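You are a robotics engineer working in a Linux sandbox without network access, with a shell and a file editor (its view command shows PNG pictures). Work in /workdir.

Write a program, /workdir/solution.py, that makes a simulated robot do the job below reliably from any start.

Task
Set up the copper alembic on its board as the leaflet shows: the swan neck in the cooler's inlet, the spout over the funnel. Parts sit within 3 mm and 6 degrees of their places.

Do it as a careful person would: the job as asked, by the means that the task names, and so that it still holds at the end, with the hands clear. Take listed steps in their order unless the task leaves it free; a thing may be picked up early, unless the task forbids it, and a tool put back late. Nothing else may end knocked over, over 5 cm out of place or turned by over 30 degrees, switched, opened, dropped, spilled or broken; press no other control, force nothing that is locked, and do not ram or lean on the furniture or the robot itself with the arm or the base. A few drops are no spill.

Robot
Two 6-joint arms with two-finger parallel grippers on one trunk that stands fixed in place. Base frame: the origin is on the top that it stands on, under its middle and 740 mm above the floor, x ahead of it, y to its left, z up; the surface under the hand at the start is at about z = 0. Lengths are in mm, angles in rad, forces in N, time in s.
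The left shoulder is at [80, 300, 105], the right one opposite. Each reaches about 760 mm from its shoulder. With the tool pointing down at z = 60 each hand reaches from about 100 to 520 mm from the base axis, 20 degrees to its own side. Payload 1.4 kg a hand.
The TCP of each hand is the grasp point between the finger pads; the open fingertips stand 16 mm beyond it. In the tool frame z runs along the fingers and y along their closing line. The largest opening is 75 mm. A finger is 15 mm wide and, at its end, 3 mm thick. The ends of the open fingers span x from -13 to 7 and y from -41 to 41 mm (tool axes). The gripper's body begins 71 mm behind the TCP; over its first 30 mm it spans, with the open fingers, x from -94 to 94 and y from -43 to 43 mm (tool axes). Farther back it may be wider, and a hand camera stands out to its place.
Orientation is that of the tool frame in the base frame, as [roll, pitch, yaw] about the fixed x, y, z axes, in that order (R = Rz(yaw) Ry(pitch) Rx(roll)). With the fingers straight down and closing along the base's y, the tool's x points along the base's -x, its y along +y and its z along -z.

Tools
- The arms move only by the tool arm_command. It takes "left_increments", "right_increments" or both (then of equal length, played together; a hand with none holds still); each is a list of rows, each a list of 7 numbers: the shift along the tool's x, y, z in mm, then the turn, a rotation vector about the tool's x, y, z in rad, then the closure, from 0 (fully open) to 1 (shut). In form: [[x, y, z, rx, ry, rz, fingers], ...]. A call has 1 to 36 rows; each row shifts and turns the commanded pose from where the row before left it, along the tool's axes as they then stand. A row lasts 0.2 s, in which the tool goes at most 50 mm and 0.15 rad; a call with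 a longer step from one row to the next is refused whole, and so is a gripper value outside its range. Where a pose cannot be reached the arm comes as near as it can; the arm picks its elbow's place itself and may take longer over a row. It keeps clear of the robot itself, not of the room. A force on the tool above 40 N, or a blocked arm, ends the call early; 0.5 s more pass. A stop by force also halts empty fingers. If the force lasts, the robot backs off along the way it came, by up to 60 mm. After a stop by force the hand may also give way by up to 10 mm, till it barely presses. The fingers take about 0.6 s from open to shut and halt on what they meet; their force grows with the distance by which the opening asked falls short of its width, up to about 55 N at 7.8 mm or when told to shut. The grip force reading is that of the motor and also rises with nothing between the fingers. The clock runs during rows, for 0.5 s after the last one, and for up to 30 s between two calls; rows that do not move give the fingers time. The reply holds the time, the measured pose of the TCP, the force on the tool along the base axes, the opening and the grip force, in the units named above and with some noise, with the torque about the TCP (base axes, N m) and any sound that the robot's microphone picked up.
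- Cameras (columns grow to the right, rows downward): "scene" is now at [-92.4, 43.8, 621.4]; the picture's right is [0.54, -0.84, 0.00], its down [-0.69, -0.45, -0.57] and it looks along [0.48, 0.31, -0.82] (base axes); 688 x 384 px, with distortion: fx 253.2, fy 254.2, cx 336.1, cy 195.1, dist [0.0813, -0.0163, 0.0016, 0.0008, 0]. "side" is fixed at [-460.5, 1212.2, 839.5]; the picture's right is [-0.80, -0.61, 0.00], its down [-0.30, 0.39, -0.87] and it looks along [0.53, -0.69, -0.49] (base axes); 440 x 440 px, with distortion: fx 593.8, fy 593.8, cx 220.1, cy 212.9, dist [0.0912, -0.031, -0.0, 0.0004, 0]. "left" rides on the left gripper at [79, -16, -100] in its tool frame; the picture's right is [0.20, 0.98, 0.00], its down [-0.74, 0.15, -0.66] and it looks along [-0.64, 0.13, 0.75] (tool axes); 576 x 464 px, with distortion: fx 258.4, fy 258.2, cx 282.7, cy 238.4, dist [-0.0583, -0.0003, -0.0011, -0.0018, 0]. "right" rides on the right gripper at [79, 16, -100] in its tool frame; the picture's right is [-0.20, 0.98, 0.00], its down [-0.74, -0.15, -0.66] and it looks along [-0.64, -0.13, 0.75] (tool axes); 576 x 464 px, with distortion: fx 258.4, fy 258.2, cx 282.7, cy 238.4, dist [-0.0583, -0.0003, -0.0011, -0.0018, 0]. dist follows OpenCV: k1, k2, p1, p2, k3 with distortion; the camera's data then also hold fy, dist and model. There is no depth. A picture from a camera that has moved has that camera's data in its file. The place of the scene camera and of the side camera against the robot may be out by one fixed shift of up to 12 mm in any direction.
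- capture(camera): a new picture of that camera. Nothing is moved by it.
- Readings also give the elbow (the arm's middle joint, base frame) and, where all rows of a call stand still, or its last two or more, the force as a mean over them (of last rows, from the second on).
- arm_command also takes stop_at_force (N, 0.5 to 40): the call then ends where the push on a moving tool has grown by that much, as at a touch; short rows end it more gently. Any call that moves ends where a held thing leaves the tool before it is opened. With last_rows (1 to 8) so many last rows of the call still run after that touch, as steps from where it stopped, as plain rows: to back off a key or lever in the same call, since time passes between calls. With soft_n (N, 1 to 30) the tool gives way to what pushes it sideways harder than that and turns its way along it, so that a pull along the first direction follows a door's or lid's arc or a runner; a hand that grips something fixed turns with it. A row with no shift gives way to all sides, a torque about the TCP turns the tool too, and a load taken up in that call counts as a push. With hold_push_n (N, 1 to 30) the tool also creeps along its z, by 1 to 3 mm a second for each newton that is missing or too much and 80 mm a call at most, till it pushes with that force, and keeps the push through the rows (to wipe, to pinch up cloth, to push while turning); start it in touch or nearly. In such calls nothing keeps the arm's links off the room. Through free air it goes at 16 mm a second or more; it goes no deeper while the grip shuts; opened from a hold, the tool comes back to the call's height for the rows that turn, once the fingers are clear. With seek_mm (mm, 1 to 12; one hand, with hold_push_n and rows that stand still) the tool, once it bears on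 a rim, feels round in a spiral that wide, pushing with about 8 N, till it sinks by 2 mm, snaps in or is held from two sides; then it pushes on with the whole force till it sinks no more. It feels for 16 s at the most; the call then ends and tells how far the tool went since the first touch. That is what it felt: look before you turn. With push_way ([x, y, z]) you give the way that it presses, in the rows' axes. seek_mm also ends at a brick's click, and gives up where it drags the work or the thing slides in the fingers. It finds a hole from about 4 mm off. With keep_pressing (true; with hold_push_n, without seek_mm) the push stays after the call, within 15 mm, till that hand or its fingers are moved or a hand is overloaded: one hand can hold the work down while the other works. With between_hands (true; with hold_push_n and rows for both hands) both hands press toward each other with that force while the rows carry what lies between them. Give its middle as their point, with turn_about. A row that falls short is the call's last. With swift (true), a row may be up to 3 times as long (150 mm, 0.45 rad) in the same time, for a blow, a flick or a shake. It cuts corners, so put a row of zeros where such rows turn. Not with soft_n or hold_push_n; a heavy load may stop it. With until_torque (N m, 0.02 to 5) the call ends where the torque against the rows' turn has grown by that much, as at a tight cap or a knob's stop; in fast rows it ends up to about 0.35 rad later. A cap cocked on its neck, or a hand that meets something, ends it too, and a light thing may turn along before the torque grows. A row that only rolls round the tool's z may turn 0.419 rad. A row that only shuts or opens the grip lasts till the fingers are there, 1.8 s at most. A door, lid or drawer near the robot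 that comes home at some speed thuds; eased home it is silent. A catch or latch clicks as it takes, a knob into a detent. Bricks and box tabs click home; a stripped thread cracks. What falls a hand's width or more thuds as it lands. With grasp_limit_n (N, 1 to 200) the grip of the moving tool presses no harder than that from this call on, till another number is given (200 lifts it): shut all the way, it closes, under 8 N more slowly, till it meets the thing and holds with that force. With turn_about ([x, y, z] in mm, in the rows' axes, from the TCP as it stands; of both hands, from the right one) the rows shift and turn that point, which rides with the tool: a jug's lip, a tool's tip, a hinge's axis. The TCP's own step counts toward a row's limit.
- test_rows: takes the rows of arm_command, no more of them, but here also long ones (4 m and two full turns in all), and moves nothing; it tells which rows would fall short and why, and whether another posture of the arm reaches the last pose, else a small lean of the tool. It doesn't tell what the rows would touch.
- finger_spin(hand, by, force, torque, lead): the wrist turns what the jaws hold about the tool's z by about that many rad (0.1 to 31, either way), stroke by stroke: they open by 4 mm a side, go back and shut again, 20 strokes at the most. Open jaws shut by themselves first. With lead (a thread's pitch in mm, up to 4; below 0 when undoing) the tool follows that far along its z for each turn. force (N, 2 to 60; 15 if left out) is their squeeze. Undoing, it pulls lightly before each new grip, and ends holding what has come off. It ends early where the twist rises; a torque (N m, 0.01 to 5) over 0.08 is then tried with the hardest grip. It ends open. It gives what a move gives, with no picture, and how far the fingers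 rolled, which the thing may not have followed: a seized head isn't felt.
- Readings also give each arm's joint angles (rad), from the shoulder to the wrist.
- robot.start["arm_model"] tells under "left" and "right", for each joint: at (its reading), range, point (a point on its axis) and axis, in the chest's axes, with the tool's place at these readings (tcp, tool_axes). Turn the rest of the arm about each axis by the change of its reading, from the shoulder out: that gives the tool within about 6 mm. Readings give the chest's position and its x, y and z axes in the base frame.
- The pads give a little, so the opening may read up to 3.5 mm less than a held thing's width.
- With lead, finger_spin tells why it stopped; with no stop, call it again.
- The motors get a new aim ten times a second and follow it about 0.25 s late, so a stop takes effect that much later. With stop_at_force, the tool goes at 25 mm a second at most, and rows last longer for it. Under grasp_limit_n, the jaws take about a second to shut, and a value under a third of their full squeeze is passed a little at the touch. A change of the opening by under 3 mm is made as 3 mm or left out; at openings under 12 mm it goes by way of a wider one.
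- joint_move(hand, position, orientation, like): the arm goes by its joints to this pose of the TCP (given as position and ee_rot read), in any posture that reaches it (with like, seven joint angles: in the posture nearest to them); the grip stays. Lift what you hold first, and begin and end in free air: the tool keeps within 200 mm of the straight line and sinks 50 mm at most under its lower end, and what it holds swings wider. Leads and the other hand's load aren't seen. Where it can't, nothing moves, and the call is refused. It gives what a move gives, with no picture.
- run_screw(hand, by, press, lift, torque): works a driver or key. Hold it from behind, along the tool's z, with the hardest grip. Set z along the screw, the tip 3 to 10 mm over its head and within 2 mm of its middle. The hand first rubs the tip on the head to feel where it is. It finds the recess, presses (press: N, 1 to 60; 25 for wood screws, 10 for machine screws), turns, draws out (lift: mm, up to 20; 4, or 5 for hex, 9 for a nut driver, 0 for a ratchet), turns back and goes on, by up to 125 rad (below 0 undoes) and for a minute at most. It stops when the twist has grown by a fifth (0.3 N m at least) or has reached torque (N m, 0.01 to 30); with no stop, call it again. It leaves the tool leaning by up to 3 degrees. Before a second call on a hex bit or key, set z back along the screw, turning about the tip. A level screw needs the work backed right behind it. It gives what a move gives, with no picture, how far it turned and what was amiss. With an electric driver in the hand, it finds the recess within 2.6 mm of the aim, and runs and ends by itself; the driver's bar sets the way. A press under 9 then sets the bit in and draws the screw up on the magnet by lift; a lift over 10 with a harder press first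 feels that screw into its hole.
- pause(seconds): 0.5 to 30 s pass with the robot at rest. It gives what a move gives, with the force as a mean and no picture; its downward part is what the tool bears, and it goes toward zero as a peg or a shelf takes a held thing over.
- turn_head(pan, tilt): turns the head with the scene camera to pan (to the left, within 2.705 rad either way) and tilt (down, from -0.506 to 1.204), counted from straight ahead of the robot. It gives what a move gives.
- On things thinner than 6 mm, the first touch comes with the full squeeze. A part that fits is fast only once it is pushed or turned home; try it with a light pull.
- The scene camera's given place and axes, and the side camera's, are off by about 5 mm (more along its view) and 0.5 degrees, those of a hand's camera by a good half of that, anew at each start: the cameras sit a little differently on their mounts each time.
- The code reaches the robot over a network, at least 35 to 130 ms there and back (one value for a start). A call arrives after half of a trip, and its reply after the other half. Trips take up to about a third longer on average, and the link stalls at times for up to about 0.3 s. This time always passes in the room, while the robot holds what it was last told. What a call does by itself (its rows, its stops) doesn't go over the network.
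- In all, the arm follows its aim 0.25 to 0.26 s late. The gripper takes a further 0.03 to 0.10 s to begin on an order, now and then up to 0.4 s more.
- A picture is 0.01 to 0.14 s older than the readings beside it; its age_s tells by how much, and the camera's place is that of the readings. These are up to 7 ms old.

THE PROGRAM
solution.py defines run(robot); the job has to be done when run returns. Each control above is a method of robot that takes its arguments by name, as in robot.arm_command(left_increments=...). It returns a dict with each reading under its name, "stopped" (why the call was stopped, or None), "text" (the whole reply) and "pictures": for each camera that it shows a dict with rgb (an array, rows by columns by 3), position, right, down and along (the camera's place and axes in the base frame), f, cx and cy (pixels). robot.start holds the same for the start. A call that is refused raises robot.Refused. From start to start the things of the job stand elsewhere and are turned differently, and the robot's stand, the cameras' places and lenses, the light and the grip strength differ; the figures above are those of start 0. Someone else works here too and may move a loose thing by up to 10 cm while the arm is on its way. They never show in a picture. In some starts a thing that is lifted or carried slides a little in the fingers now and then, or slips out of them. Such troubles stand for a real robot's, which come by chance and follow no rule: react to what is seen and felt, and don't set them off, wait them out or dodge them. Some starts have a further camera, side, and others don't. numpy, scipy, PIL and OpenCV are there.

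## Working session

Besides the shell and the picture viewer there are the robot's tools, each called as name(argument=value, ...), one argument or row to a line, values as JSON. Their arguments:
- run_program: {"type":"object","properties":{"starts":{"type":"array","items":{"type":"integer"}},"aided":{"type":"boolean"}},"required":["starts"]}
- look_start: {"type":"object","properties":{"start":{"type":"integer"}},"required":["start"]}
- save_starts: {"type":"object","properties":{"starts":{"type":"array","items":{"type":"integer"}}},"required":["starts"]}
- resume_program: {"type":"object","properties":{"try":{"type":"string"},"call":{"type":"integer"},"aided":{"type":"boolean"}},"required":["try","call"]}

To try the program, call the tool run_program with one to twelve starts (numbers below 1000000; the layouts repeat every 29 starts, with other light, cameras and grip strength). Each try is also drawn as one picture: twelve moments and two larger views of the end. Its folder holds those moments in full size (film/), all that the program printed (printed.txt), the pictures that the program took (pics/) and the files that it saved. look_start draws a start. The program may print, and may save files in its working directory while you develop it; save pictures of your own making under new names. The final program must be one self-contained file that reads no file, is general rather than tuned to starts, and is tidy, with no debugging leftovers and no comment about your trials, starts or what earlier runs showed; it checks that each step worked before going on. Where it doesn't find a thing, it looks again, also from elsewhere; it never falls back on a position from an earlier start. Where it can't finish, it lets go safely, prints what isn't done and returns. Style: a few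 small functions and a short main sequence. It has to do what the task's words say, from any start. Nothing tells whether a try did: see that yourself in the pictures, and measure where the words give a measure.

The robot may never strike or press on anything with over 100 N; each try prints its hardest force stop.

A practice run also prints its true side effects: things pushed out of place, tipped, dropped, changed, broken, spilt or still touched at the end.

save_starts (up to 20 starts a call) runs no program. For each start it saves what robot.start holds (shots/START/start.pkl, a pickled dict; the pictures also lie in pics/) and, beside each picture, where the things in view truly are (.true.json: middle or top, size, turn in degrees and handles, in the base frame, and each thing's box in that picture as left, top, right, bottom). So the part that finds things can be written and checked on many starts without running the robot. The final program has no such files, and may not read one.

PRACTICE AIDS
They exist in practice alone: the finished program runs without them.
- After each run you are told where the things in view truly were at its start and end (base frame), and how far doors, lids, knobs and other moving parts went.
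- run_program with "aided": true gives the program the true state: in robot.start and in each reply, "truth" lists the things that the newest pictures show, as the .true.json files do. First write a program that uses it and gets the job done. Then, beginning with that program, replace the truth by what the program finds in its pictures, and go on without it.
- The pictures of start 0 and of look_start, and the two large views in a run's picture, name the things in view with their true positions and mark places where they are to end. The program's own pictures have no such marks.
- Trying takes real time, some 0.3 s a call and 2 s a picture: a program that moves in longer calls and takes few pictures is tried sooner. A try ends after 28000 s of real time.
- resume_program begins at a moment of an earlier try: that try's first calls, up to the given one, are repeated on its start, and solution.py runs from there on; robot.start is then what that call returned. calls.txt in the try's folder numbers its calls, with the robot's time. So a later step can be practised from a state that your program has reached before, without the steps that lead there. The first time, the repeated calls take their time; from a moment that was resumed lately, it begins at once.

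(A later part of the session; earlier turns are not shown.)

```bash
cd /workdir; cat src/04_kin.py src/05_picture.py src/06_fit.py
```

```text
# ---------------------------------------------------------------- the robot's build

SIDE = {'left': 1, 'right': -1}
LOWEST = np.array([-2.583, -1.535, .035, -1.535, .035, -2.059])
HIGHEST = np.array([3.019, 2.059, 3.054, 1.535, 3.106, 2.059])
PARKED = np.array([0, -.7, 1.3, .9, np.pi / 2, 0])
UPPER_ARM, FOREARM, FOREARM_BEND, WRIST, HAND, HAND_OFFSET = 264., 245., 60., 74., 166.3, 44.
OPENING = 75.


def links(hand, q):
    """The frames of the six links, the tool last, for joint angles of any leading shape."""
    side, q = SIDE[hand], np.moveaxis(np.asarray(q), -1, 0)
    frames = [shift(60, 300 * side, 105) @ spin('z', -side * q[0])]
    for step in (shift(x=20) @ spin('y', q[1]), shift(z=UPPER_ARM) @ spin('y', q[2]),
                 shift(-FOREARM_BEND, 0, FOREARM) @ spin('y', q[3]),
                 shift(z=WRIST) @ spin('x', side * (np.pi / 2 - q[4])),
                 spin('z', -side * q[5]) @ shift(HAND_OFFSET, 0, HAND)):
        frames.append(frames[-1] @ step)
    return np.array(frames)


def joint_angles(hand, T, stretch=.975):
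    """The joint angles for tool poses of any leading shape; the elbow is out of range where they are too far."""
    side = SIDE[hand]
    x, y, z = np.moveaxis((T @ (-HAND_OFFSET, 0, -HAND, 1))[..., :3] - (60, 300 * side, 105), -1, 0)
    yaw = np.arctan2(y, x)
    R = spin('z', -yaw) @ T
    pitch = (np.arctan2(R[..., 0, 2], R[..., 2, 2]) + 1) % (2 * np.pi) - 1
    swing = -np.arcsin(np.clip(R[..., 1, 2], -1, 1))
    R = spin('x', -swing) @ spin('y', -pitch) @ R
    out, up = np.hypot(x, y) - 20 - WRIST * np.sin(pitch), z - WRIST * np.cos(pitch)
    length = np.hypot(FOREARM, FOREARM_BEND)
    cosine = (out ** 2 + up ** 2 - UPPER_ARM ** 2 - length ** 2) / (2 * UPPER_ARM * length)
    bend = np.arccos(np.clip(cosine, -1, 1))
    shoulder = np.arctan2(out, up) - np.arctan2(length * np.sin(bend), UPPER_ARM + length * np.cos(bend))
    elbow = np.where(np.abs(cosine) <= stretch, bend + np.arctan2(FOREARM_BEND, FOREARM), -1)
    return np.stack([-side * yaw, shoulder, elbow, pitch - shoulder - elbow, np.pi / 2 - side * swing,
                     -side * np.arctan2(R[..., 1, 0], R[..., 0, 0])], -1)


def slack(q):
    """How far the joints are from their ends."""
    return np.minimum(q - LOWEST, HIGHEST - q).min(-1)


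def aim(azimuth, tilt):
    """The tool's turn with its fingers tilted from straight down toward the azimuth, closing level."""
    return spin('z', azimuth) @ spin('y', np.pi - tilt)


def weight_torques(hand, frames):
    """The arm's own weight as torques on joints 2 to 5, in N m."""
    masses = [(1, (0, 0, 130), 1.5), (2, (-50, 0, 120), 1.), (3, (0, 0, 60), .8), (5, (-44, 0, -110), .8)]
    axes = [frames[1][..., :3, 1], frames[2][..., :3, 1], frames[3][..., :3, 1], -SIDE[hand] * frames[4][..., :3, 0]]
    torques = np.zeros(frames.shape[1:-2] + (4,))
    for link, centre, mass in masses:
        for j, axis in enumerate(axes[:link]):
            arm = (frames[link] @ (*centre, 1))[..., :3] - frames[j + 1][..., :3, 3]
            torques[..., j] += .00981 * mass * (arm[..., 0] * axis[..., 1] - arm[..., 1] * axis[..., 0])
    return torques


@cache
def fingers(width):
    """Both fingers at this opening, from cross sections (z, near x, far x, thickness, gap)."""
    sections = [(14.2, 7.5, -4.7, 2.5, 0), (-12.6, 8, -27.4, 6.8, .6), (-52, 8.2, -63.5, 23, 2.5)]
    blocks = []
    for side in (1, -1):
        cuts = [[(x, side * (width / 2 + y), z) for x, y in ((near, gap), (near, thick), (far, gap), (.7 * far + .3 * near, gap + 2.5))]
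                for z, near, far, thick, gap in sections]
        blocks += [Block('dark', cuts[0] + cuts[1]), Block('dark', cuts[1] + cuts[2])]
    return Body(*blocks)


PALM = Body(Block('dark', box((-96, 12), (-64, 64), (-90, -52))))
WHOLE_HAND = Body(Block('dark', box((-100, 106), (-66, 66), (-200, 16))))


def beads(a, b, radius, step):
    a, b = np.array(a, float), np.array(b, float)
    points = np.linspace(a, b, int(norm(b - a) / step) + 2)
    return np.c_[points, np.full(len(points), radius)]


ARM_BALLS = {1: beads((0, 0, 110), (0, 0, 264), 46, 50),
             2: np.vstack([beads((-60, 0, 0), (-60, 0, 245), 42, 45)]),
             3: np.array([(-62, 0, 74, 44), (0, 0, 74, 40)], float)}


@cache
def hand_balls(hand, width):
    """Balls (x, y, z, radius) in the tool's frame that cover the hand and its camera."""
    balls = [beads((-44, 0, -170), (-44, 0, -100), 34, 25), beads((-20, 0, -122), (65, -16 * SIDE[hand], -114), 9, 15),
             [(82, -16 * SIDE[hand], -112, 22)]]
    balls += [beads((x, -36, -78), (x, 36, -78), 18, 18) for x in (-80, -56, -32, -8)]
    for side in (1, -1):
        y = side * width / 2
        balls += [beads((x, y + side * 1.5, 13), (x2, y + side * 4, -12), 2, 4) for x, x2 in ((6, 6), (1, -10), (-3.5, -25))]
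        balls += [beads((x, y + side * 4.5, -16), (x2, y + side * 13, -54), 4.5, 7) for x, x2 in ((4, 4), (-12, -30), (-26, -60))]
        balls += [beads((2, y + side * 11, -30), (2, y + side * 21, -54), 5, 8), beads((0, y + side * 14, -64), (-84, y + side * 14, -64), 12, 14)]
    return np.vstack(balls)




FOOT = Body(Block('dark', box((-38, 38), (-102, 102), (0, 8))), Lathe('dark', [(0, 0), (45, 0), (45, 60), (62, 70), (62, 150), (0, 150)]))
POST = Body(Lathe('dark', [(0, 0), (60, 0), (60, 50), (48, 60), (48, 120), (0, 120)]), Pipe('dark', 28, [(0, 0, 80), (-160, 0, 400), (-120, 0, 640)]))
TRUNK = [(POST, shift()), (FOOT, shift(60, 300)), (FOOT, shift(60, -300))]
# ---------------------------------------------------------------- fitting shapes to the edges in a picture

class Picture:
    def __init__(self, data):
        axes = Rotation.from_matrix(np.c_[data['right'], data['down'], data['along']]).as_matrix()
        self.given, self.rgb = pose(axes, data['position']), data['rgb']
        self.focal, self.centre = np.array([data['f'], data.get('fy', data['f'])]), np.array([data['cx'], data['cy']])
        self.distortion, self.size = data.get('dist', np.zeros(5)), np.array(self.rgb.shape[1::-1])
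        self.image = cv2.GaussianBlur(self.rgb.astype('f4'), (0, 0), .6)
        self.blurred = {}

    def project(self, points):
        depth = np.maximum(points[..., 2], 5)
        x, y = points[..., 0] / depth, points[..., 1] / depth
        k1, k2, p1, p2, k3 = self.distortion
        rr = np.minimum(x * x + y * y, 4)
        gain = 1 + rr * (k1 + rr * (k2 + rr * k3))
        bent = [x * gain + 2 * p1 * x * y + p2 * (rr + 2 * x * x), y * gain + p1 * (rr + 2 * y * y) + 2 * p2 * x * y]
        return np.stack(bent, -1) * self.focal + self.centre

    def shows(self, points):
        pixels = self.project(points)
        return (points[..., 2] > 15) & ((pixels > 3) & (pixels < self.size - 4)).all(-1)

    @cached_property
    def grain(self):
        """The direction of the edges as (cos, sin) of twice their angle, of length 1 on a clear edge."""
        light = np.log(cv2.GaussianBlur(self.image, (0, 0), .7) + 30)
        dx, dy = cv2.Sobel(light, -1, 1, 0) / 8, cv2.Sobel(light, -1, 0, 1) / 8
        xx, yy, xy = (dx * dx).sum(2), (dy * dy).sum(2), (dx * dy).sum(2)
        return np.dstack([xx - yy, 2 * xy]) / (xx + yy + 4e-4 + 1.5 * cv2.GaussianBlur(xx + yy, (0, 0), 2))[..., None] * 2

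    def agreement(self, pixels, normals, blur):
        """How well each row of pixels lies on edges with these normals."""
        if blur not in self.blurred:
            self.blurred[blur] = cv2.GaussianBlur(self.grain, (0, 0), blur)
        wanted = np.stack([normals[..., 0] ** 2 - normals[..., 1] ** 2, 2 * normals[..., 0] * normals[..., 1]], -1).astype('f4')
        return (cv2.remap(self.blurred[blur], pixels.astype('f4'), None, cv2.INTER_LINEAR) * wanted).sum(2).mean(1)

    def crossings(self, pixels, normals, reach):
        """Where edges cross the normal through each pixel, and their contrast."""
        steps, across = np.arange(-reach - 1, reach + 1.1, .5), normals[:, None, ::-1] * (1, -1)
        line = pixels[:, None] + steps[:, None] * normals[:, None]
        colour = sum(cv2.remap(self.image, (line + k * across).astype('f4'), None, cv2.INTER_CUBIC,
                               borderMode=cv2.BORDER_REPLICATE) for k in (-1, 0, 1)) / 3
        slope = norm(colour[:, 2:] - colour[:, :-2])
        before, here, after = slope[:, :-2], slope[:, 1:-1], slope[:, 2:]
        peak = (here > before) & (here >= after)
        where = steps[2:-2] + peak * .25 * (before - after) / np.minimum(before - 2 * here + after, -1e-6)
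        return where, peak * here / (colour[:, 2:-2].mean(2) + 30)


def unhidden(points, bodies, margin=0., steps=np.geomspace(1.5, 400, 44)):
    """Which points, in the camera's frame, are not behind any of the (body, pose) pairs."""
    steps = np.minimum(steps, norm(points)[:, None])
    rays = points[:, None] - unit(points)[:, None] * steps[..., None]
    seen = np.ones(len(points), bool)
    for body, T in bodies:
        middle = apply(T, body.middle)
        near = seen & (norm(np.cross(unit(points), middle)) < body.radius + margin) & (norm(points) > norm(middle) - body.radius)
        if near.any():
            seen[near] = (body.distance(apply(inv(T), rays[near]), margin) > np.minimum(margin, steps[near] / 20) - .12).all(1)
    return seen


def outline(picture, body, T, others=(), spacing=3.):
    """The edges of a body at pose T, in the camera's frame, that the picture should show."""
    eye = inv(T)[:3, 3]
    edges = body.edges(eye, spacing * max(norm(eye - body.middle), 60) / picture.focal[0])
    edges = edges[picture.shows(apply(T, edges[:, POINT]))]
    edges = edges[unhidden(apply(T, edges[:, POINT] + .15 * edges[:, OUTWARD]), [(body, T)], 0, np.arange(1.5, 100, 2.2))]
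    return edges[unhidden(apply(T, edges[:, POINT] + .15 * edges[:, OUTWARD]), others, 1.5)]


def linearise(picture, edges, T):
    """The edges' pixels, their outward normals, and the pixels' change with a twist of the pose."""
    points = apply(T, edges[:, POINT])
    pixels = picture.project(points)
    slope = np.stack([(picture.project(points + step / 100) - pixels) * 100 for step in np.eye(3)], -1)
    tangent, outward = [np.einsum('nij,nj->ni', slope, edges[:, k] @ T[:3, :3].T) for k in (TANGENT, OUTWARD)]
    normals = unit(tangent)[:, ::-1] * (1, -1)
    normals *= np.where((normals * outward).sum(1) < 0, -1, 1)[:, None]
    return pixels, normals, np.concatenate([slope, np.cross(points[:, None], slope)], -1)


def search(picture, pixels, normals, motion, covariance):
    """The few twists, likely under the covariance, that best lay the pixels on edges."""
    values, vectors = np.linalg.eigh(covariance)
    root = vectors * np.sqrt(np.maximum(values, 0))
    _, spans, modes = np.linalg.svd((motion @ root).reshape(-1, 6) / np.sqrt(len(pixels)), full_matrices=False)
    count = max(1, (spans > .4).sum())
    spans, basis = spans[:count], root @ modes[:count].T
    moves = (motion @ basis).reshape(-1, count).T.astype('f4')
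    tries = RANDOM.normal(size=(3000 if spans[0] > 4 else 600, count)) * 1.3
    tries[0], blur = 0, np.clip(spans[0] / 4, 1, 4)
    for keep in (20, 20, 20, 8, 5, 3):
        moved = pixels + (tries.astype('f4') @ moves).reshape(len(tries), -1, 2)
        scores = picture.agreement(moved, normals, round(2 * blur) / 2) * np.exp(-.02 * norm(tries) ** 2)
        best, rest = [], tries[np.argsort(-scores)[:400]]
        while len(rest) and len(best) < keep:
            best.append(rest[0])
            rest = rest[norm((rest - rest[0]) * spans) > 1.5 * blur]
        jitter = RANDOM.normal(size=(30, len(best), count)) * np.minimum(.8 * blur / spans, .7)
        jitter[0] = 0
        tries, blur = (best + jitter).reshape(-1, count), max(1, .7 * blur)
    return np.array(best) @ basis.T


def nearest_crossing(where, contrast, expected, tolerance):
    weights = (contrast > .015) * contrast / (contrast + .05) * np.exp(-.5 * ((where - expected[:, None]) / tolerance) ** 2)
    choice = np.arange(len(where)), weights.argmax(1)
    return where[choice], weights[choice]


@dataclass
class Match:
    """A pose in the camera's frame, the share of its edges that the picture bears out, and their information."""
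    T: np.ndarray
    quality: float = 0.
    count: float = 0.
    information: np.ndarray = None


def refine(picture, edges, T, expected, covariance):
    prior = inv(covariance)
    for tolerance in (2., 1.4, 1., .7, .6):
        pixels, normals, motion = linearise(picture, edges, T)
        slope, twist = np.einsum('ni,nij->nj', normals, motion), np.zeros(6)
        crossings, away = picture.crossings(pixels, normals, max(3, int(3 * tolerance))), to_twist(T @ inv(expected))
        for _ in range(4):
            offsets, weights = nearest_crossing(*crossings, slope @ twist, tolerance)
            weights *= edges[:, WEIGHT]
            weighted = slope.T * weights / tolerance ** 2
            twist = np.linalg.solve(weighted @ slope + prior, weighted @ offsets - prior @ away)
        T = to_pose(twist) @ T
    return Match(T, weights.sum() / edges[:, WEIGHT].sum(), edges[:, WEIGHT].sum(), weighted @ slope)


def track(picture, body, expected, covariance, others=(), usable=None):
    """Fits a body to the picture, starting from its expected pose in the camera's frame."""
    def edges_at(T):
        edges = outline(picture, body, T, others)
        return edges[usable(edges)] if usable else edges

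    edges, matches = edges_at(expected), [Match(expected)]
    if len(edges) < 12:
        return matches[0]
    covariance = covariance + np.diag([.1] * 3 + [1e-4] * 3) ** 2
    pixels, normals, motion = linearise(picture, edges, expected)
    doubt = np.sqrt(np.einsum('nij,jk,nik->n', motion, covariance, motion).mean())
    for twist in search(picture, pixels, normals, motion, covariance) if doubt > 1.2 else [np.zeros(6)]:
        match = Match(to_pose(twist) @ expected)
        for _ in range(2 if doubt > 4 else 1):
            edges = edges_at(match.T) if doubt > 1.2 else edges
            match = refine(picture, edges, match.T, expected, covariance) if len(edges) >= 12 else Match(expected)
        matches.append(match)
    return max(matches, key=lambda match: match.quality)


# ---------------------------------------------------------------- one estimate of the arms' errors and all poses

UNKNOWNS = 900
PLAY = np.array([.0012, .001, .001, .002, .002, .003])
ARM_DOUBT = np.r_[6, 3, 3, .008, .016, .016, .025, .012, .016, .05, .03, .07, .001, .001, .004, .005, [.005] * 6]


@dataclass
class Shot:
    """A picture, the joint readings and places at its time, and the (place, pose, information) of what was seen in it."""
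    camera: object
    state: dict
    picture: Picture
    sightings: list = field(default_factory=list)

    def relative(self, place):
        """A place's pose in the camera's frame, and how it changes with the unknowns."""
        (camera, camera_slope), (T, slope) = self.camera.chain(self.state), place.chain(self.state)
        return inv(camera) @ T, adjoint(inv(camera)) @ (slope - camera_slope)


class Estimate:
    """Least squares over all sightings. The joints' play is an unknown of the newest shot alone."""

    def __init__(self):
        self.x, self.doubt, self.used = np.zeros(UNKNOWNS), np.ones(UNKNOWNS), 0
        self.covariance, self.shots = np.eye(UNKNOWNS), []
        self.old_matrix, self.old_vector = np.zeros((UNKNOWNS, UNKNOWNS)), np.zeros(UNKNOWNS)
        self.play = self.add(PLAY)

    def add(self, doubt):
        index = np.arange(self.used, self.used + len(doubt))
        if index[-1] >= UNKNOWNS:
            raise Trouble('too many attempts')
        self.used, self.doubt[index], self.covariance[index, index] = index[-1] + 1, doubt, np.square(doubt)
        return index

    def accumulate(self, shot, matrix, vector):
        if not shot.sightings:
            return
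        chains = [shot.relative(place) for place, _, _ in shot.sightings]
        slope, weight = np.vstack([slope for _, slope in chains]), block_diag(*[seen[2] for seen in shot.sightings])
        target = np.concatenate([to_twist(seen[1] @ inv(T)) for seen, (T, _) in zip(shot.sightings, chains)]) + slope @ self.x
        if shot is not self.shots[-1]:
            gain = weight @ slope[:, self.play]
            weight = weight - gain @ np.linalg.solve(np.diag(PLAY ** -2) + slope[:, self.play].T @ gain, gain.T)
            slope[:, self.play] = 0
        active = np.flatnonzero(slope.any(0))
        matrix[np.ix_(active, active)] += slope[:, active].T @ weight @ slope[:, active]
        vector[active] += slope[:, active].T @ weight @ target

    def solve(self):
        while len(self.shots) > 14:
            self.accumulate(self.shots.pop(0), self.old_matrix, self.old_vector)
        n = self.used
        matrix, vector = self.old_matrix[:n, :n] + np.diag(self.doubt[:n] ** -2), self.old_vector[:n].copy()
        for shot in self.shots:
            self.accumulate(shot, matrix, vector)
        self.covariance[:n, :n] = inv(matrix)
        self.x[:n] = self.covariance[:n, :n] @ vector


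class Place:
    """A pose on a parent (None for the table), known to within a doubt for each shift and turn of a pivot on it."""

    def __init__(self, estimate, parent, T, doubt, pivot=np.eye(4)):
        self.estimate, self.parent, self.index = estimate, parent, estimate.add(doubt)
        self.start, self.back = T @ pivot, inv(pivot)

    def local(self):
        return self.start @ to_pose(self.estimate.x[self.index]) @ self.back

    def chain(self, state):
        P, slope = self.parent.chain(state) if self.parent else (np.eye(4), np.zeros((6, UNKNOWNS)))
        slope[:, self.index] += adjoint(P @ self.start @ shift(*self.estimate.x[self.index[:3]]))
        return P @ self.local(), slope


class Tool:
    """An arm's true kinematics: its foot's pose and its joints' offsets, flex and scale are unknowns."""

    def __init__(self, estimate, hand):
        self.estimate, self.hand, self.index, self.foot = estimate, hand, estimate.add(ARM_DOUBT), shift(60, 300 * SIDE[hand])

    def base(self):
        return self.foot @ to_pose(self.estimate.x[self.index[:6]]) @ inv(self.foot)

    def bending(self, q):
        torques = weight_torques(self.hand, links(self.hand, q))[..., None, :]
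        spans = (q - (0, .5, 1.3, 1, 1.57, 0))[..., None, :]
        return np.concatenate([np.eye(6) + 0 * spans, np.eye(6)[:, 1:5] * torques, np.eye(6) * spans], -1)

    def error(self, q):
        return self.bending(q) @ self.estimate.x[self.index[6:]] + self.estimate.x[self.estimate.play]

    def frames(self, q):
        return self.base() @ links(self.hand, q + self.error(q))

    def readings(self, T):
        """The joint readings at which the tool is truly at T."""
        true = joint_angles(self.hand, inv(self.base()) @ T)
        return true - self.error(true - self.error(true))

    def chain(self, state):
        q, sign = state[self.hand], -SIDE[self.hand]
        frames = self.frames(q)
        axes = frames[range(6), :3, (2, 1, 1, 1, 0, 2)] * np.c_[[sign, 1, 1, 1, sign, sign]]
        twists = np.c_[np.cross(frames[[0, 1, 2, 3, 4, 4], :3, 3], axes), axes].T
        slope = np.zeros((6, UNKNOWNS))
        slope[:, self.index], slope[:, self.estimate.play] = np.c_[adjoint(self.foot), twists @ self.bending(q)], twists
        return frames[5], slope


def tempered(match, body):
    """A match's information, less what the errors of the shape's model take from it."""
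    centre = match.T @ shift(*body.middle)
    ray = np.r_[centre[:3, 3], 0, 0, 0]
    floor = adjoint(centre) @ np.diag([.15] * 3 + [.002] * 3) ** 2 @ adjoint(centre).T + np.outer(ray, ray) * .003 ** 2
    information = np.linalg.solve(np.eye(6) + match.information @ floor, match.information)
    return (information + information.T) / 2
```

```bash
cd /workdir; cat src/07_arm.py src/08_bench.py src/10_plan.py src/11_handle.py
```

```text
# ---------------------------------------------------------------- moving an arm

MARGIN = 24.


class Blocked(Trouble):
    """The arm was stopped, or there is no free way for it."""


def gaps(points, radii, obstacles, table=0.):
    """The least gap between each row of balls and the table or the (body, pose) pairs, up to 40."""
    gap = np.minimum(points[..., 2] - radii - table, 40)
    reach = np.broadcast_to(radii, gap.shape)
    for body, T in obstacles:
        near = norm(points - apply(T, body.middle)) - reach < body.radius + 40
        if near.any():
            gap[near] = np.minimum(gap[near], body.distance(apply(inv(T), points[near]), 40 + radii.max()) - reach[near])
    return gap.min(-1)


class Arm:
    """Poses are true poses of the tool over the table, as far as the estimate knows them; q are joint readings."""

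    def __init__(self, bench, hand):
        self.bench, self.hand, self.tool = bench, hand, Tool(bench.estimate, hand)
        mount = inv(self.reading) @ Picture(bench.robot.start['pictures'][hand]).given
        self.camera = Place(bench.estimate, self.tool, mount, [3] * 3 + [.005] * 3)
        self.closure, self.load = 0., None

    @property
    def reading(self):
        turn = Rotation.from_euler('xyz', self.bench.readings[self.hand + '_ee_rot'])
        return pose(turn.as_matrix(), self.bench.readings[self.hand + '_position'])

    @property
    def q(self):
        return joint_angles(self.hand, self.reading, 1)

    @property
    def pose(self):
        return self.tool.frames(self.q)[5]

    @property
    def width(self):
        return float(self.bench.readings[self.hand + '_width'])

    def bearing(self, point):
        return np.arctan2(point[1] - 300 * SIDE[self.hand], point[0] - 60)

    def play(self, start, poses, **options):
        """Steps the command through poses given as they read, counted from `start`."""
        rows = [[*to_twist(inv(A) @ B).tolist(), self.closure] for A, B in zip([start, *poses], poses)]
        for i in range(0, len(rows), 36):
            self.bench.order('arm_command', **{self.hand + '_increments': rows[i:i + 36]}, **options)
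            if self.bench.readings['stopped']:
                raise Blocked(self.bench.readings['stopped'])

    def as_read(self, T):
        q = self.tool.readings(T)
        if slack(q) < 0:
            raise Blocked('out of reach')
        return links(self.hand, q)[5]

    def glide(self, T, step=10., gain=1.):
        """Goes straight to a pose, or this share of the way."""
        start = self.reading
        way = to_twist(inv(start) @ self.as_read(T)) * gain
        self.play(start, between(start, start @ to_pose(way), 1 + int(max(norm(way[:3]) / step, norm(way[3:]) / .06))))

    def settle(self, T, tolerance, points):
        """Corrects the joints' friction until these points of the tool are where T has them."""
        for _ in range(8):
            error = (apply(T, points) - apply(self.pose, points)) * (1, 1, .5)
            if norm(error).max() < tolerance and norm(to_twist(inv(self.pose) @ T)[3:]) < .015:
                return
            self.glide(T, 6, 1 if norm(error).max() > 6 else .7)

    def over(self, T):
        """Joint readings well above a pose; the tool leans if the wrist cannot keep it as it is."""
        q = self.tool.readings(np.array([shift(z=height) @ T for height in (25, 15, 5, 0)]))
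        q[:, 3] = np.clip(q[:, 3], q[:, 3] - .12, HIGHEST[3] - .04)
        return q[np.argmax(slack(q) > .03)]

    def set_fingers(self, width, **options):
        self.closure = float(np.clip(1 - width / OPENING, 0, 1))
        self.play(np.eye(4), [np.eye(4)] * 3, **options)

    def balls(self, q, width):
        """The centres and radii of balls that cover the arm, and of those that cover the hand."""
        frames, hand = self.tool.frames(q), hand_balls(self.hand, round(width))
        arm = np.concatenate([apply(frames[link], balls[:, :3]) for link, balls in ARM_BALLS.items()], -2)
        return (arm, np.concatenate([balls[:, 3] for balls in ARM_BALLS.values()])), (apply(frames[5], hand[:, :3]), hand[:, 3])

    def clearance(self, q, obstacles, width=None, load=None):
        """The least gap at each row of joint readings; a load is a (body, pose in the hand) pair."""
        arm, hand = self.balls(q, self.width if width is None else width)
        gap = np.minimum(gaps(*arm, obstacles + TRUNK[:1]), gaps(*hand, obstacles + TRUNK))
        if load:
            points = apply(self.tool.frames(q)[5] @ load[1], load[0].skin)
            gap = np.minimum(gap, gaps(points, np.zeros(1), obstacles + TRUNK))
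        return gap

    def body(self):
        """The arm as an obstacle for the other one."""
        frames = self.tool.frames(self.q)
        line = [frames[1][:3, 3], frames[2][:3, 3], apply(frames[2], (-60, 0, 40)), frames[3][:3, 3], frames[4][:3, 3]]
        return [(Body(Pipe('dark', 48, line)), shift()), (WHOLE_HAND, frames[5])]

    def route(self, goal):
        """Joint readings between which the way is straight and free."""
        start, obstacles = self.q, self.bench.obstacles(self, self.load)
        load = self.load and (self.load.body, self.load.place.local())
        ends = np.array([start, goal])
        room = self.clearance(ends, obstacles, load=load)

        def upright(q):
            return (self.tool.frames(q)[5] @ load[1])[:, 2, 2] if load else np.ones(len(q))

        def free(a, b):
            q = np.linspace(a, b, 2 + int(np.abs(b - a).max() / .03))
            needed = np.minimum(MARGIN, (room - 3 + 50 * norm((q[:, None] - ends)[..., :3])).min(1))
            return upright(q).min() > upright(ends).min() - .2 and (self.clearance(q, obstacles, load=load) > needed).all()

        return shortened(connection(start, goal, free), free)

    def travel(self, goal):
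        """Goes to joint readings by a free way."""
        way = self.route(goal)
        for a, b in zip(way, way[1:]):
            fine = links(self.hand, np.linspace(a, b, 21))[5]
            steps = np.array([to_twist(inv(A) @ B) for A, B in zip(fine, fine[1:])]) * 20
            count = 2 + int(max(norm(steps[:, :3]).max() / 36, norm(steps[:, 3:]).max() / .11))
            share = np.r_[.25, 1:count, count - .25, count] / count
            self.play(self.reading, links(self.hand, a + np.outer(share, b - a))[5])


def connection(start, goal, free):
    """Grows a tree of free ways from either end until they meet."""
    if free(start, goal):
        return [start, goal]
    trees = [[start]], [[goal]]
    for attempt in range(500):
        via = start + np.clip(RANDOM.uniform(-.3, 1.3), 0, 1) * (goal - start)
        via = via + (RANDOM.normal(size=6) - (0, .8, .5, -.8, 0, 0)) * RANDOM.uniform(.03, min(.6, .15 + attempt / 100))
        if slack(via) < .06 or via[2] < .55 or not free(via, via):
            continue
        nearest = [sorted(tree, key=lambda way: norm(way[-1] - via))[:3] for tree in trees]
        ways = [next((way for way in near if free(way[-1], via)), None) for near in nearest]
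        if all(ways):
            return ways[0] + [via] + ways[1][::-1]
        for tree, way in zip(trees, ways):
            tree += [way + [via]] if way else []
    raise Blocked('no free way')


def shortened(way, free):
    for i in range(len(way) - 2, 0, -1):
        if free(way[i - 1], way[i + 1]):
            del way[i]
    return way
# ---------------------------------------------------------------- what is known of the things, and looking at them

STANDING = (1, 1, .001, .0002, .0002, .012)
SEATED = (.7, .7, .5, .008, .008, .02)
HELD = (.8, .5, .8, .012, .025, .012)
SLIDING = (2, .4, 2, .01, .04, .01)


class Thing:
    """Something on the table. Its place is on the table, on another thing, or in a hand."""

    def __init__(self, name):
        self.name, self.kind, self.body = name, KINDS[name], KINDS[name].body
        self.place = self.wander = self.pivot = None

    def chain(self, state):
        return state[self].chain(state)

    def put(self, estimate, parent, T, doubt, wander=None, pivot=None):
        """Gives it a new place; `wander` is how far it may shift there between two looks."""
        self.wander = self.wander if wander is None else np.array(wander)
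        self.pivot = self.pivot if pivot is None else pivot
        self.place = Place(estimate, parent, T, np.array(doubt), self.pivot)


class Bench:
    def __init__(self, robot):
        self.robot, self.readings, self.estimate = robot, dict(robot.start), Estimate()
        self.things = {name: Thing(name) for name in KINDS}
        self.arms = [Arm(self, hand) for hand in SIDE]

    def order(self, control, **arguments):
        self.readings = getattr(self.robot, control)(**arguments)

    def known(self):
        return [thing for thing in self.things.values() if thing.place]

    def state(self):
        return {arm.hand: arm.q for arm in self.arms} | {thing: thing.place for thing in self.known()}

    def pose(self, thing):
        return thing.chain(self.state())[0]

    def obstacles(self, arm, *left_out):
        state = self.state()
        things = [(thing.body, thing.chain(state)[0]) for thing in self.known() if thing not in left_out]
        return things + [part for other in self.arms if other is not arm for part in other.body()]

    def shoot(self, arm):
        picture = Picture(self.robot.capture(camera=arm.hand)['pictures'][arm.hand])
        self.estimate.shots.append(Shot(arm.camera, self.state(), picture))
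        self.estimate.solve()
        return self.estimate.shots[-1]

    def hiding(self, arm, camera, thing):
        """What may hide a thing from the arm's camera at this pose, as (body, pose in the camera's frame)."""
        own = [(body, inv(arm.camera.local())) for body in (fingers(round(arm.width, 1)), PALM)]
        return own + [(body, inv(camera) @ T) for body, T in self.obstacles(arm, thing) + TRUNK]

    def learn_mount(self, arm, shot):
        """Finds how the camera sits on the hand from the outlines of the open fingers."""
        def usable(edges):
            return (edges[:, RIM] > 0) & (edges[:, 2] > -35) & (np.abs(edges[:, TANGENT][:, 2]) > .3)

        expected, slope = shot.relative(arm.tool)
        match = track(shot.picture, fingers(OPENING), expected, slope @ self.estimate.covariance @ slope.T, usable=usable)
        if match.quality > .5:
            shot.sightings.append((arm.tool, match.T, tempered(match, fingers(OPENING)) / 4))
            self.estimate.solve()

    def sight(self, arm, shot, thing):
        """Fits a thing to a shot and takes the result into the estimate; None if it is not in view."""
        expected, slope = shot.relative(thing)
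        covariance = slope @ self.estimate.covariance @ slope.T
        swing = adjoint(expected @ thing.pivot) * thing.wander
        others = self.hiding(arm, arm.camera.chain(shot.state)[0], thing)
        match = track(shot.picture, thing.body, expected, 2 * covariance + swing @ swing.T, others)
        if match.count < 25:
            return None
        if match.quality < .5:
            return False
        information, surprise = tempered(match, thing.body), to_twist(match.T @ inv(expected))
        if surprise @ np.linalg.solve(np.eye(6) + information @ covariance, information) @ surprise > 25:
            thing.put(self.estimate, thing.place.parent, thing.place.local(), 2 * thing.wander)
            shot.state[thing] = thing.place
        shot.sightings.append((thing, match.T, information))
        self.estimate.solve()
        return True

    def look(self, arm, *things):
        shot = self.shoot(arm)
        return {thing: self.sight(arm, shot, thing) for thing in things}

    def view(self, arm, thing, distance, unlike=()):
        """Brings the arm's camera to where it sees a thing well, from a direction unlike the given ones."""
        T, count = self.pose(thing), 300
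        point, mount = apply(T, thing.body.middle), arm.camera.local()
        turns = aim(arm.bearing(point) + RANDOM.uniform(-1.2, 1.2, count), RANDOM.uniform(-.1, 1.1, count))
        poses = shift(*point) @ turns @ shift(*-apply(mount, distance * unit(np.array([0, -.45, 1]))))
        q = arm.tool.readings(poses)
        usable = np.flatnonzero(slack(q) > .08)
        usable = usable[arm.clearance(q[usable], self.obstacles(arm, arm.load)) > 38][:25]
        if not len(usable):
            raise Blocked(f'no place from which to see the {thing.name}')

        def merit(i):
            camera = poses[i] @ mount
            points = apply(inv(camera) @ T, thing.body.skin[::1 + len(thing.body.skin) // 40])
            way = unit(camera[:3, 3] - point)
            novelty = min([norm(way - other) for other in unlike] + [1])
            return 2 * unhidden(points, self.hiding(arm, camera, thing)).mean() + novelty + way[2] / 2

        best = max(usable, key=merit)
        arm.travel(q[best])
        return unit((poses[best] @ mount)[:3, 3] - point)
# ---------------------------------------------------------------- choosing a grasp

TILTS, TURNS = np.radians(np.r_[-14:42:7, 42:63:3.5, 63:99:7]), 36
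PAD = np.array([-2.5, 0, 3])


@dataclass
class Plan:
    """An arm, its grip and grasp, the part's turn about its own axis at the goal, and the spare spot if that is the goal."""
    merit: float
    arm: Arm
    grip: Grip
    grasp: np.ndarray
    turn: float
    spot: np.ndarray


def seat_of(bench, thing):
    return bench.pose(bench.things[thing.kind.support]) @ thing.kind.seat


class Grasps:
    """An arm's poses in a part's frame by grip, tilt and turn. One turn points straight from the arm to the seat."""

    def __init__(self, bench, arm, thing):
        self.bench, self.arm, self.thing, seat = bench, arm, thing, seat_of(bench, thing)
        turns = spin('z', arm.bearing(seat[:3, 3]) - heading(seat) + np.arange(TURNS) * 2 * np.pi / TURNS)
        self.poses = np.array([[turns @ shift(0, grip.y, grip.z) @ aim(0., tilt) @ shift(*-PAD) for tilt in TILTS] for grip in thing.kind.grips])
        self.free = np.ones(self.poses.shape[:3], bool)
        for i, grip in enumerate(thing.kind.grips):
            for width, back in ((grip.width + 8, 0), (grip.opening, 0), (grip.opening, 14), (grip.opening, 28)):
                balls = hand_balls(arm.hand, round(width))
                points = apply(self.poses[i, :, :TURNS if thing.kind.symmetry else 1] @ shift(z=-back), balls[:, :3])
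                self.free[i] &= (thing.body.distance(points, 36) - balls[:, 3]).min(-1) > 1

    def merits(self, T, rise, standoff):
        """How good each grasp is for taking or leaving the part at pose T; 0 if it is impossible."""
        tools, obstacles, merit = T @ self.poses, self.bench.obstacles(self.arm, self.thing), np.zeros(self.free.shape)
        q = self.arm.tool.readings(np.array([tools, tools @ shift(z=-standoff), shift(z=rise) @ tools]))
        room = slack(q).min(0)
        for i, grip in enumerate(self.thing.kind.grips):
            good = self.free[i] & (room[i] > .04)
            if good.any():
                gap = self.arm.clearance(q[:, i, good].reshape(-1, 6), obstacles, grip.opening).reshape(3, -1)
                gap = np.min([gap[0], gap[1] - 2, gap[2] - 2], axis=0)
                awkward = .5 * np.abs(lean(tools[i, good] @ spin('y', np.pi)) - .45) + .15 * norm(q[0, i, good, 4:] - (np.pi / 2, 0))
                merit[i, good] = grip.merit * (gap > 2) * np.sqrt(np.clip(gap / 22, 0, 1) * np.minimum(room[i, good] / .3, 1)) * np.exp(-awkward)
        return merit

    def pairing(self, taking, leaving, spot):
        """The grasp that serves best at both ends."""
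        steps = range(0, TURNS, TURNS // (self.thing.kind.symmetry or TURNS))
        merit = np.array([np.sqrt(taking * np.roll(leaving, -step, -1)) for step in steps])
        step, *index = np.unravel_index(merit.argmax(), merit.shape)
        return Plan(merit.max(), self.arm, self.thing.kind.grips[index[0]], self.poses[tuple(index)], steps[step] * 2 * np.pi / TURNS, spot)


def spare_spots(bench, thing):
    """Poses in which a part could stand free on the table, between the other things."""
    spread = [bench.pose(other)[1, 3] for other in bench.known() if other.kind.support] + [-250, 100]
    x, y = RANDOM.uniform(140, 480, 300), RANDOM.uniform(min(spread), max(spread), 300)
    poses = np.array([shift(*spot) for spot in zip(x, y)]) @ spin('z', RANDOM.uniform(-np.pi, np.pi, 300)) @ thing.kind.rest
    shadow = apply(poses, thing.body.skin) * (1, 1, 0) + (0, 0, 15)
    obstacles = [(other.body, bench.pose(other)) for other in bench.known() if other is not thing] + TRUNK
    return poses[gaps(shadow, np.zeros(1), obstacles, -np.inf) > 28]


def plan_carry(bench, thing):
    """The best way to take a part to its seat, or else to a spot from which there is a good way."""
    choices, depth = [Grasps(bench, arm, thing) for arm in bench.arms], thing.kind.depth

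    def rated(*where):
        return [grasps.merits(*where) for grasps in choices]

    def best(taking, leaving, spot=None):
        return max((grasps.pairing(*ends, spot) for grasps, *ends in zip(choices, taking, leaving)), key=lambda plan: plan.merit)

    here, seat = rated(bench.pose(thing), depth + 14, 45), rated(seat_of(bench, thing), depth + 7, 24)
    plan, bound = best(here, seat), .55 * (np.max(here) * np.max(seat)) ** .25
    for spot in spare_spots(bench, thing)[:30] if thing.kind.rest is not None else ():
        if plan.merit >= .8 * bound:
            break
        there = rated(spot, 30, 45)
        first = best(here, there, spot)
        first.merit = .55 * np.sqrt(first.merit * best(there, seat).merit)
        plan = max(plan, first, key=lambda plan: plan.merit)
    return plan
# ---------------------------------------------------------------- taking a part and setting it down

class Missing(Trouble):
    """A thing is not where it was last seen."""


def nearby(bench, point, reach=170):
    """The things near a point, the board first."""
    return [thing for thing in bench.known() if thing.body.distance(apply(inv(bench.pose(thing)), [point]), reach)[0] < reach]


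def approach(bench, thing, plan):
    """Brings the open fingers round a part, looking at it on the way."""
    arm, planned = plan.arm, bench.pose(thing)

    def tool(back):
        return bench.pose(thing) @ plan.grasp @ shift(z=-back)

    arm.set_fingers(plan.grip.opening)
    arm.travel(arm.tool.readings(tool(45)))
    for back in (20, 0):
        if not bench.look(arm, thing)[thing] or norm((bench.pose(thing) - planned)[:3, 3]) > 8:
            raise Missing(thing)
        arm.glide(tool(back), 7)
        arm.settle(tool(back), .8, [PAD])


def take(bench, thing, plan):
    arm, pad = plan.arm, shift(*PAD)
    approach(bench, thing, plan)
    offset = to_twist(inv(arm.pose @ pad) @ bench.pose(thing) @ plan.grasp @ pad) * (1, 0, 1, 0, 1, 1)
    arm.set_fingers(0, grasp_limit_n=thing.kind.squeeze)
    if abs(arm.width + 1 - plan.grip.width) > 4.5:
        raise Trouble(f'the fingers missed the {thing.name}')
    thing.put(bench.estimate, arm.tool, pad @ to_pose(offset) @ inv(plan.grasp @ pad), HELD, SLIDING, plan.grasp @ pad)
    arm.load = thing
    arm.glide(shift(z=thing.kind.depth + 14) @ arm.pose, 5)
    bench.look(arm, thing)


def lower(arm, T, points, depth):
    """Goes down to T in short steps till the load bears on something; returns the height that is left."""
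    def height():
        return (apply(arm.pose, points) - apply(T, points))[:, 2].mean()

    left, lag = height(), 0.
    while lag < 3.5 and left > -4:
        step = 2 if left > depth - 2 or left < 3 else min(6, left - 1)
        arm.glide(shift(z=-step) @ between(arm.pose, shift(z=left) @ T, 2 if left > depth else 6)[0], 2)
        lag, left = max(0, .9 * lag + step - left + height()), height()
    arm.glide(shift(z=lag - 1) @ arm.pose)
    return left


def set_down(bench, arm, support, local, depth):
    """Steers the load to a pose on a support, or on the table, and lets it go there."""
    thing = arm.load

    def goal():
        return bench.pose(support) @ local if support else local

    def tool(height):
        return shift(z=height) @ goal() @ inv(thing.place.local())

    arm.travel(arm.over(tool(depth + 7)))
    for height in (depth + 7, depth + 3, depth + 2.5):
        bench.look(arm, *dict.fromkeys([bench.things['board'], support or thing, thing]))
        points = apply(thing.place.local(), thing.kind.feet)
        arm.settle(tool(height), .5, points)
    lower(arm, tool(0), points, depth)
    bench.look(arm, *dict.fromkeys([bench.things['board'], support or thing, thing]))
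    let_go(bench, arm, support)


def let_go(bench, arm, support):
    thing = arm.load
    local = inv(bench.pose(support)) @ bench.pose(thing) if support else bench.pose(thing)
    arm.set_fingers(min(OPENING, arm.width + 16))
    thing.put(bench.estimate, support, local, np.array(SEATED) * 2, SEATED, np.eye(4))
    arm.load = None
    arm.glide(arm.pose @ shift(z=-24), 6)
```

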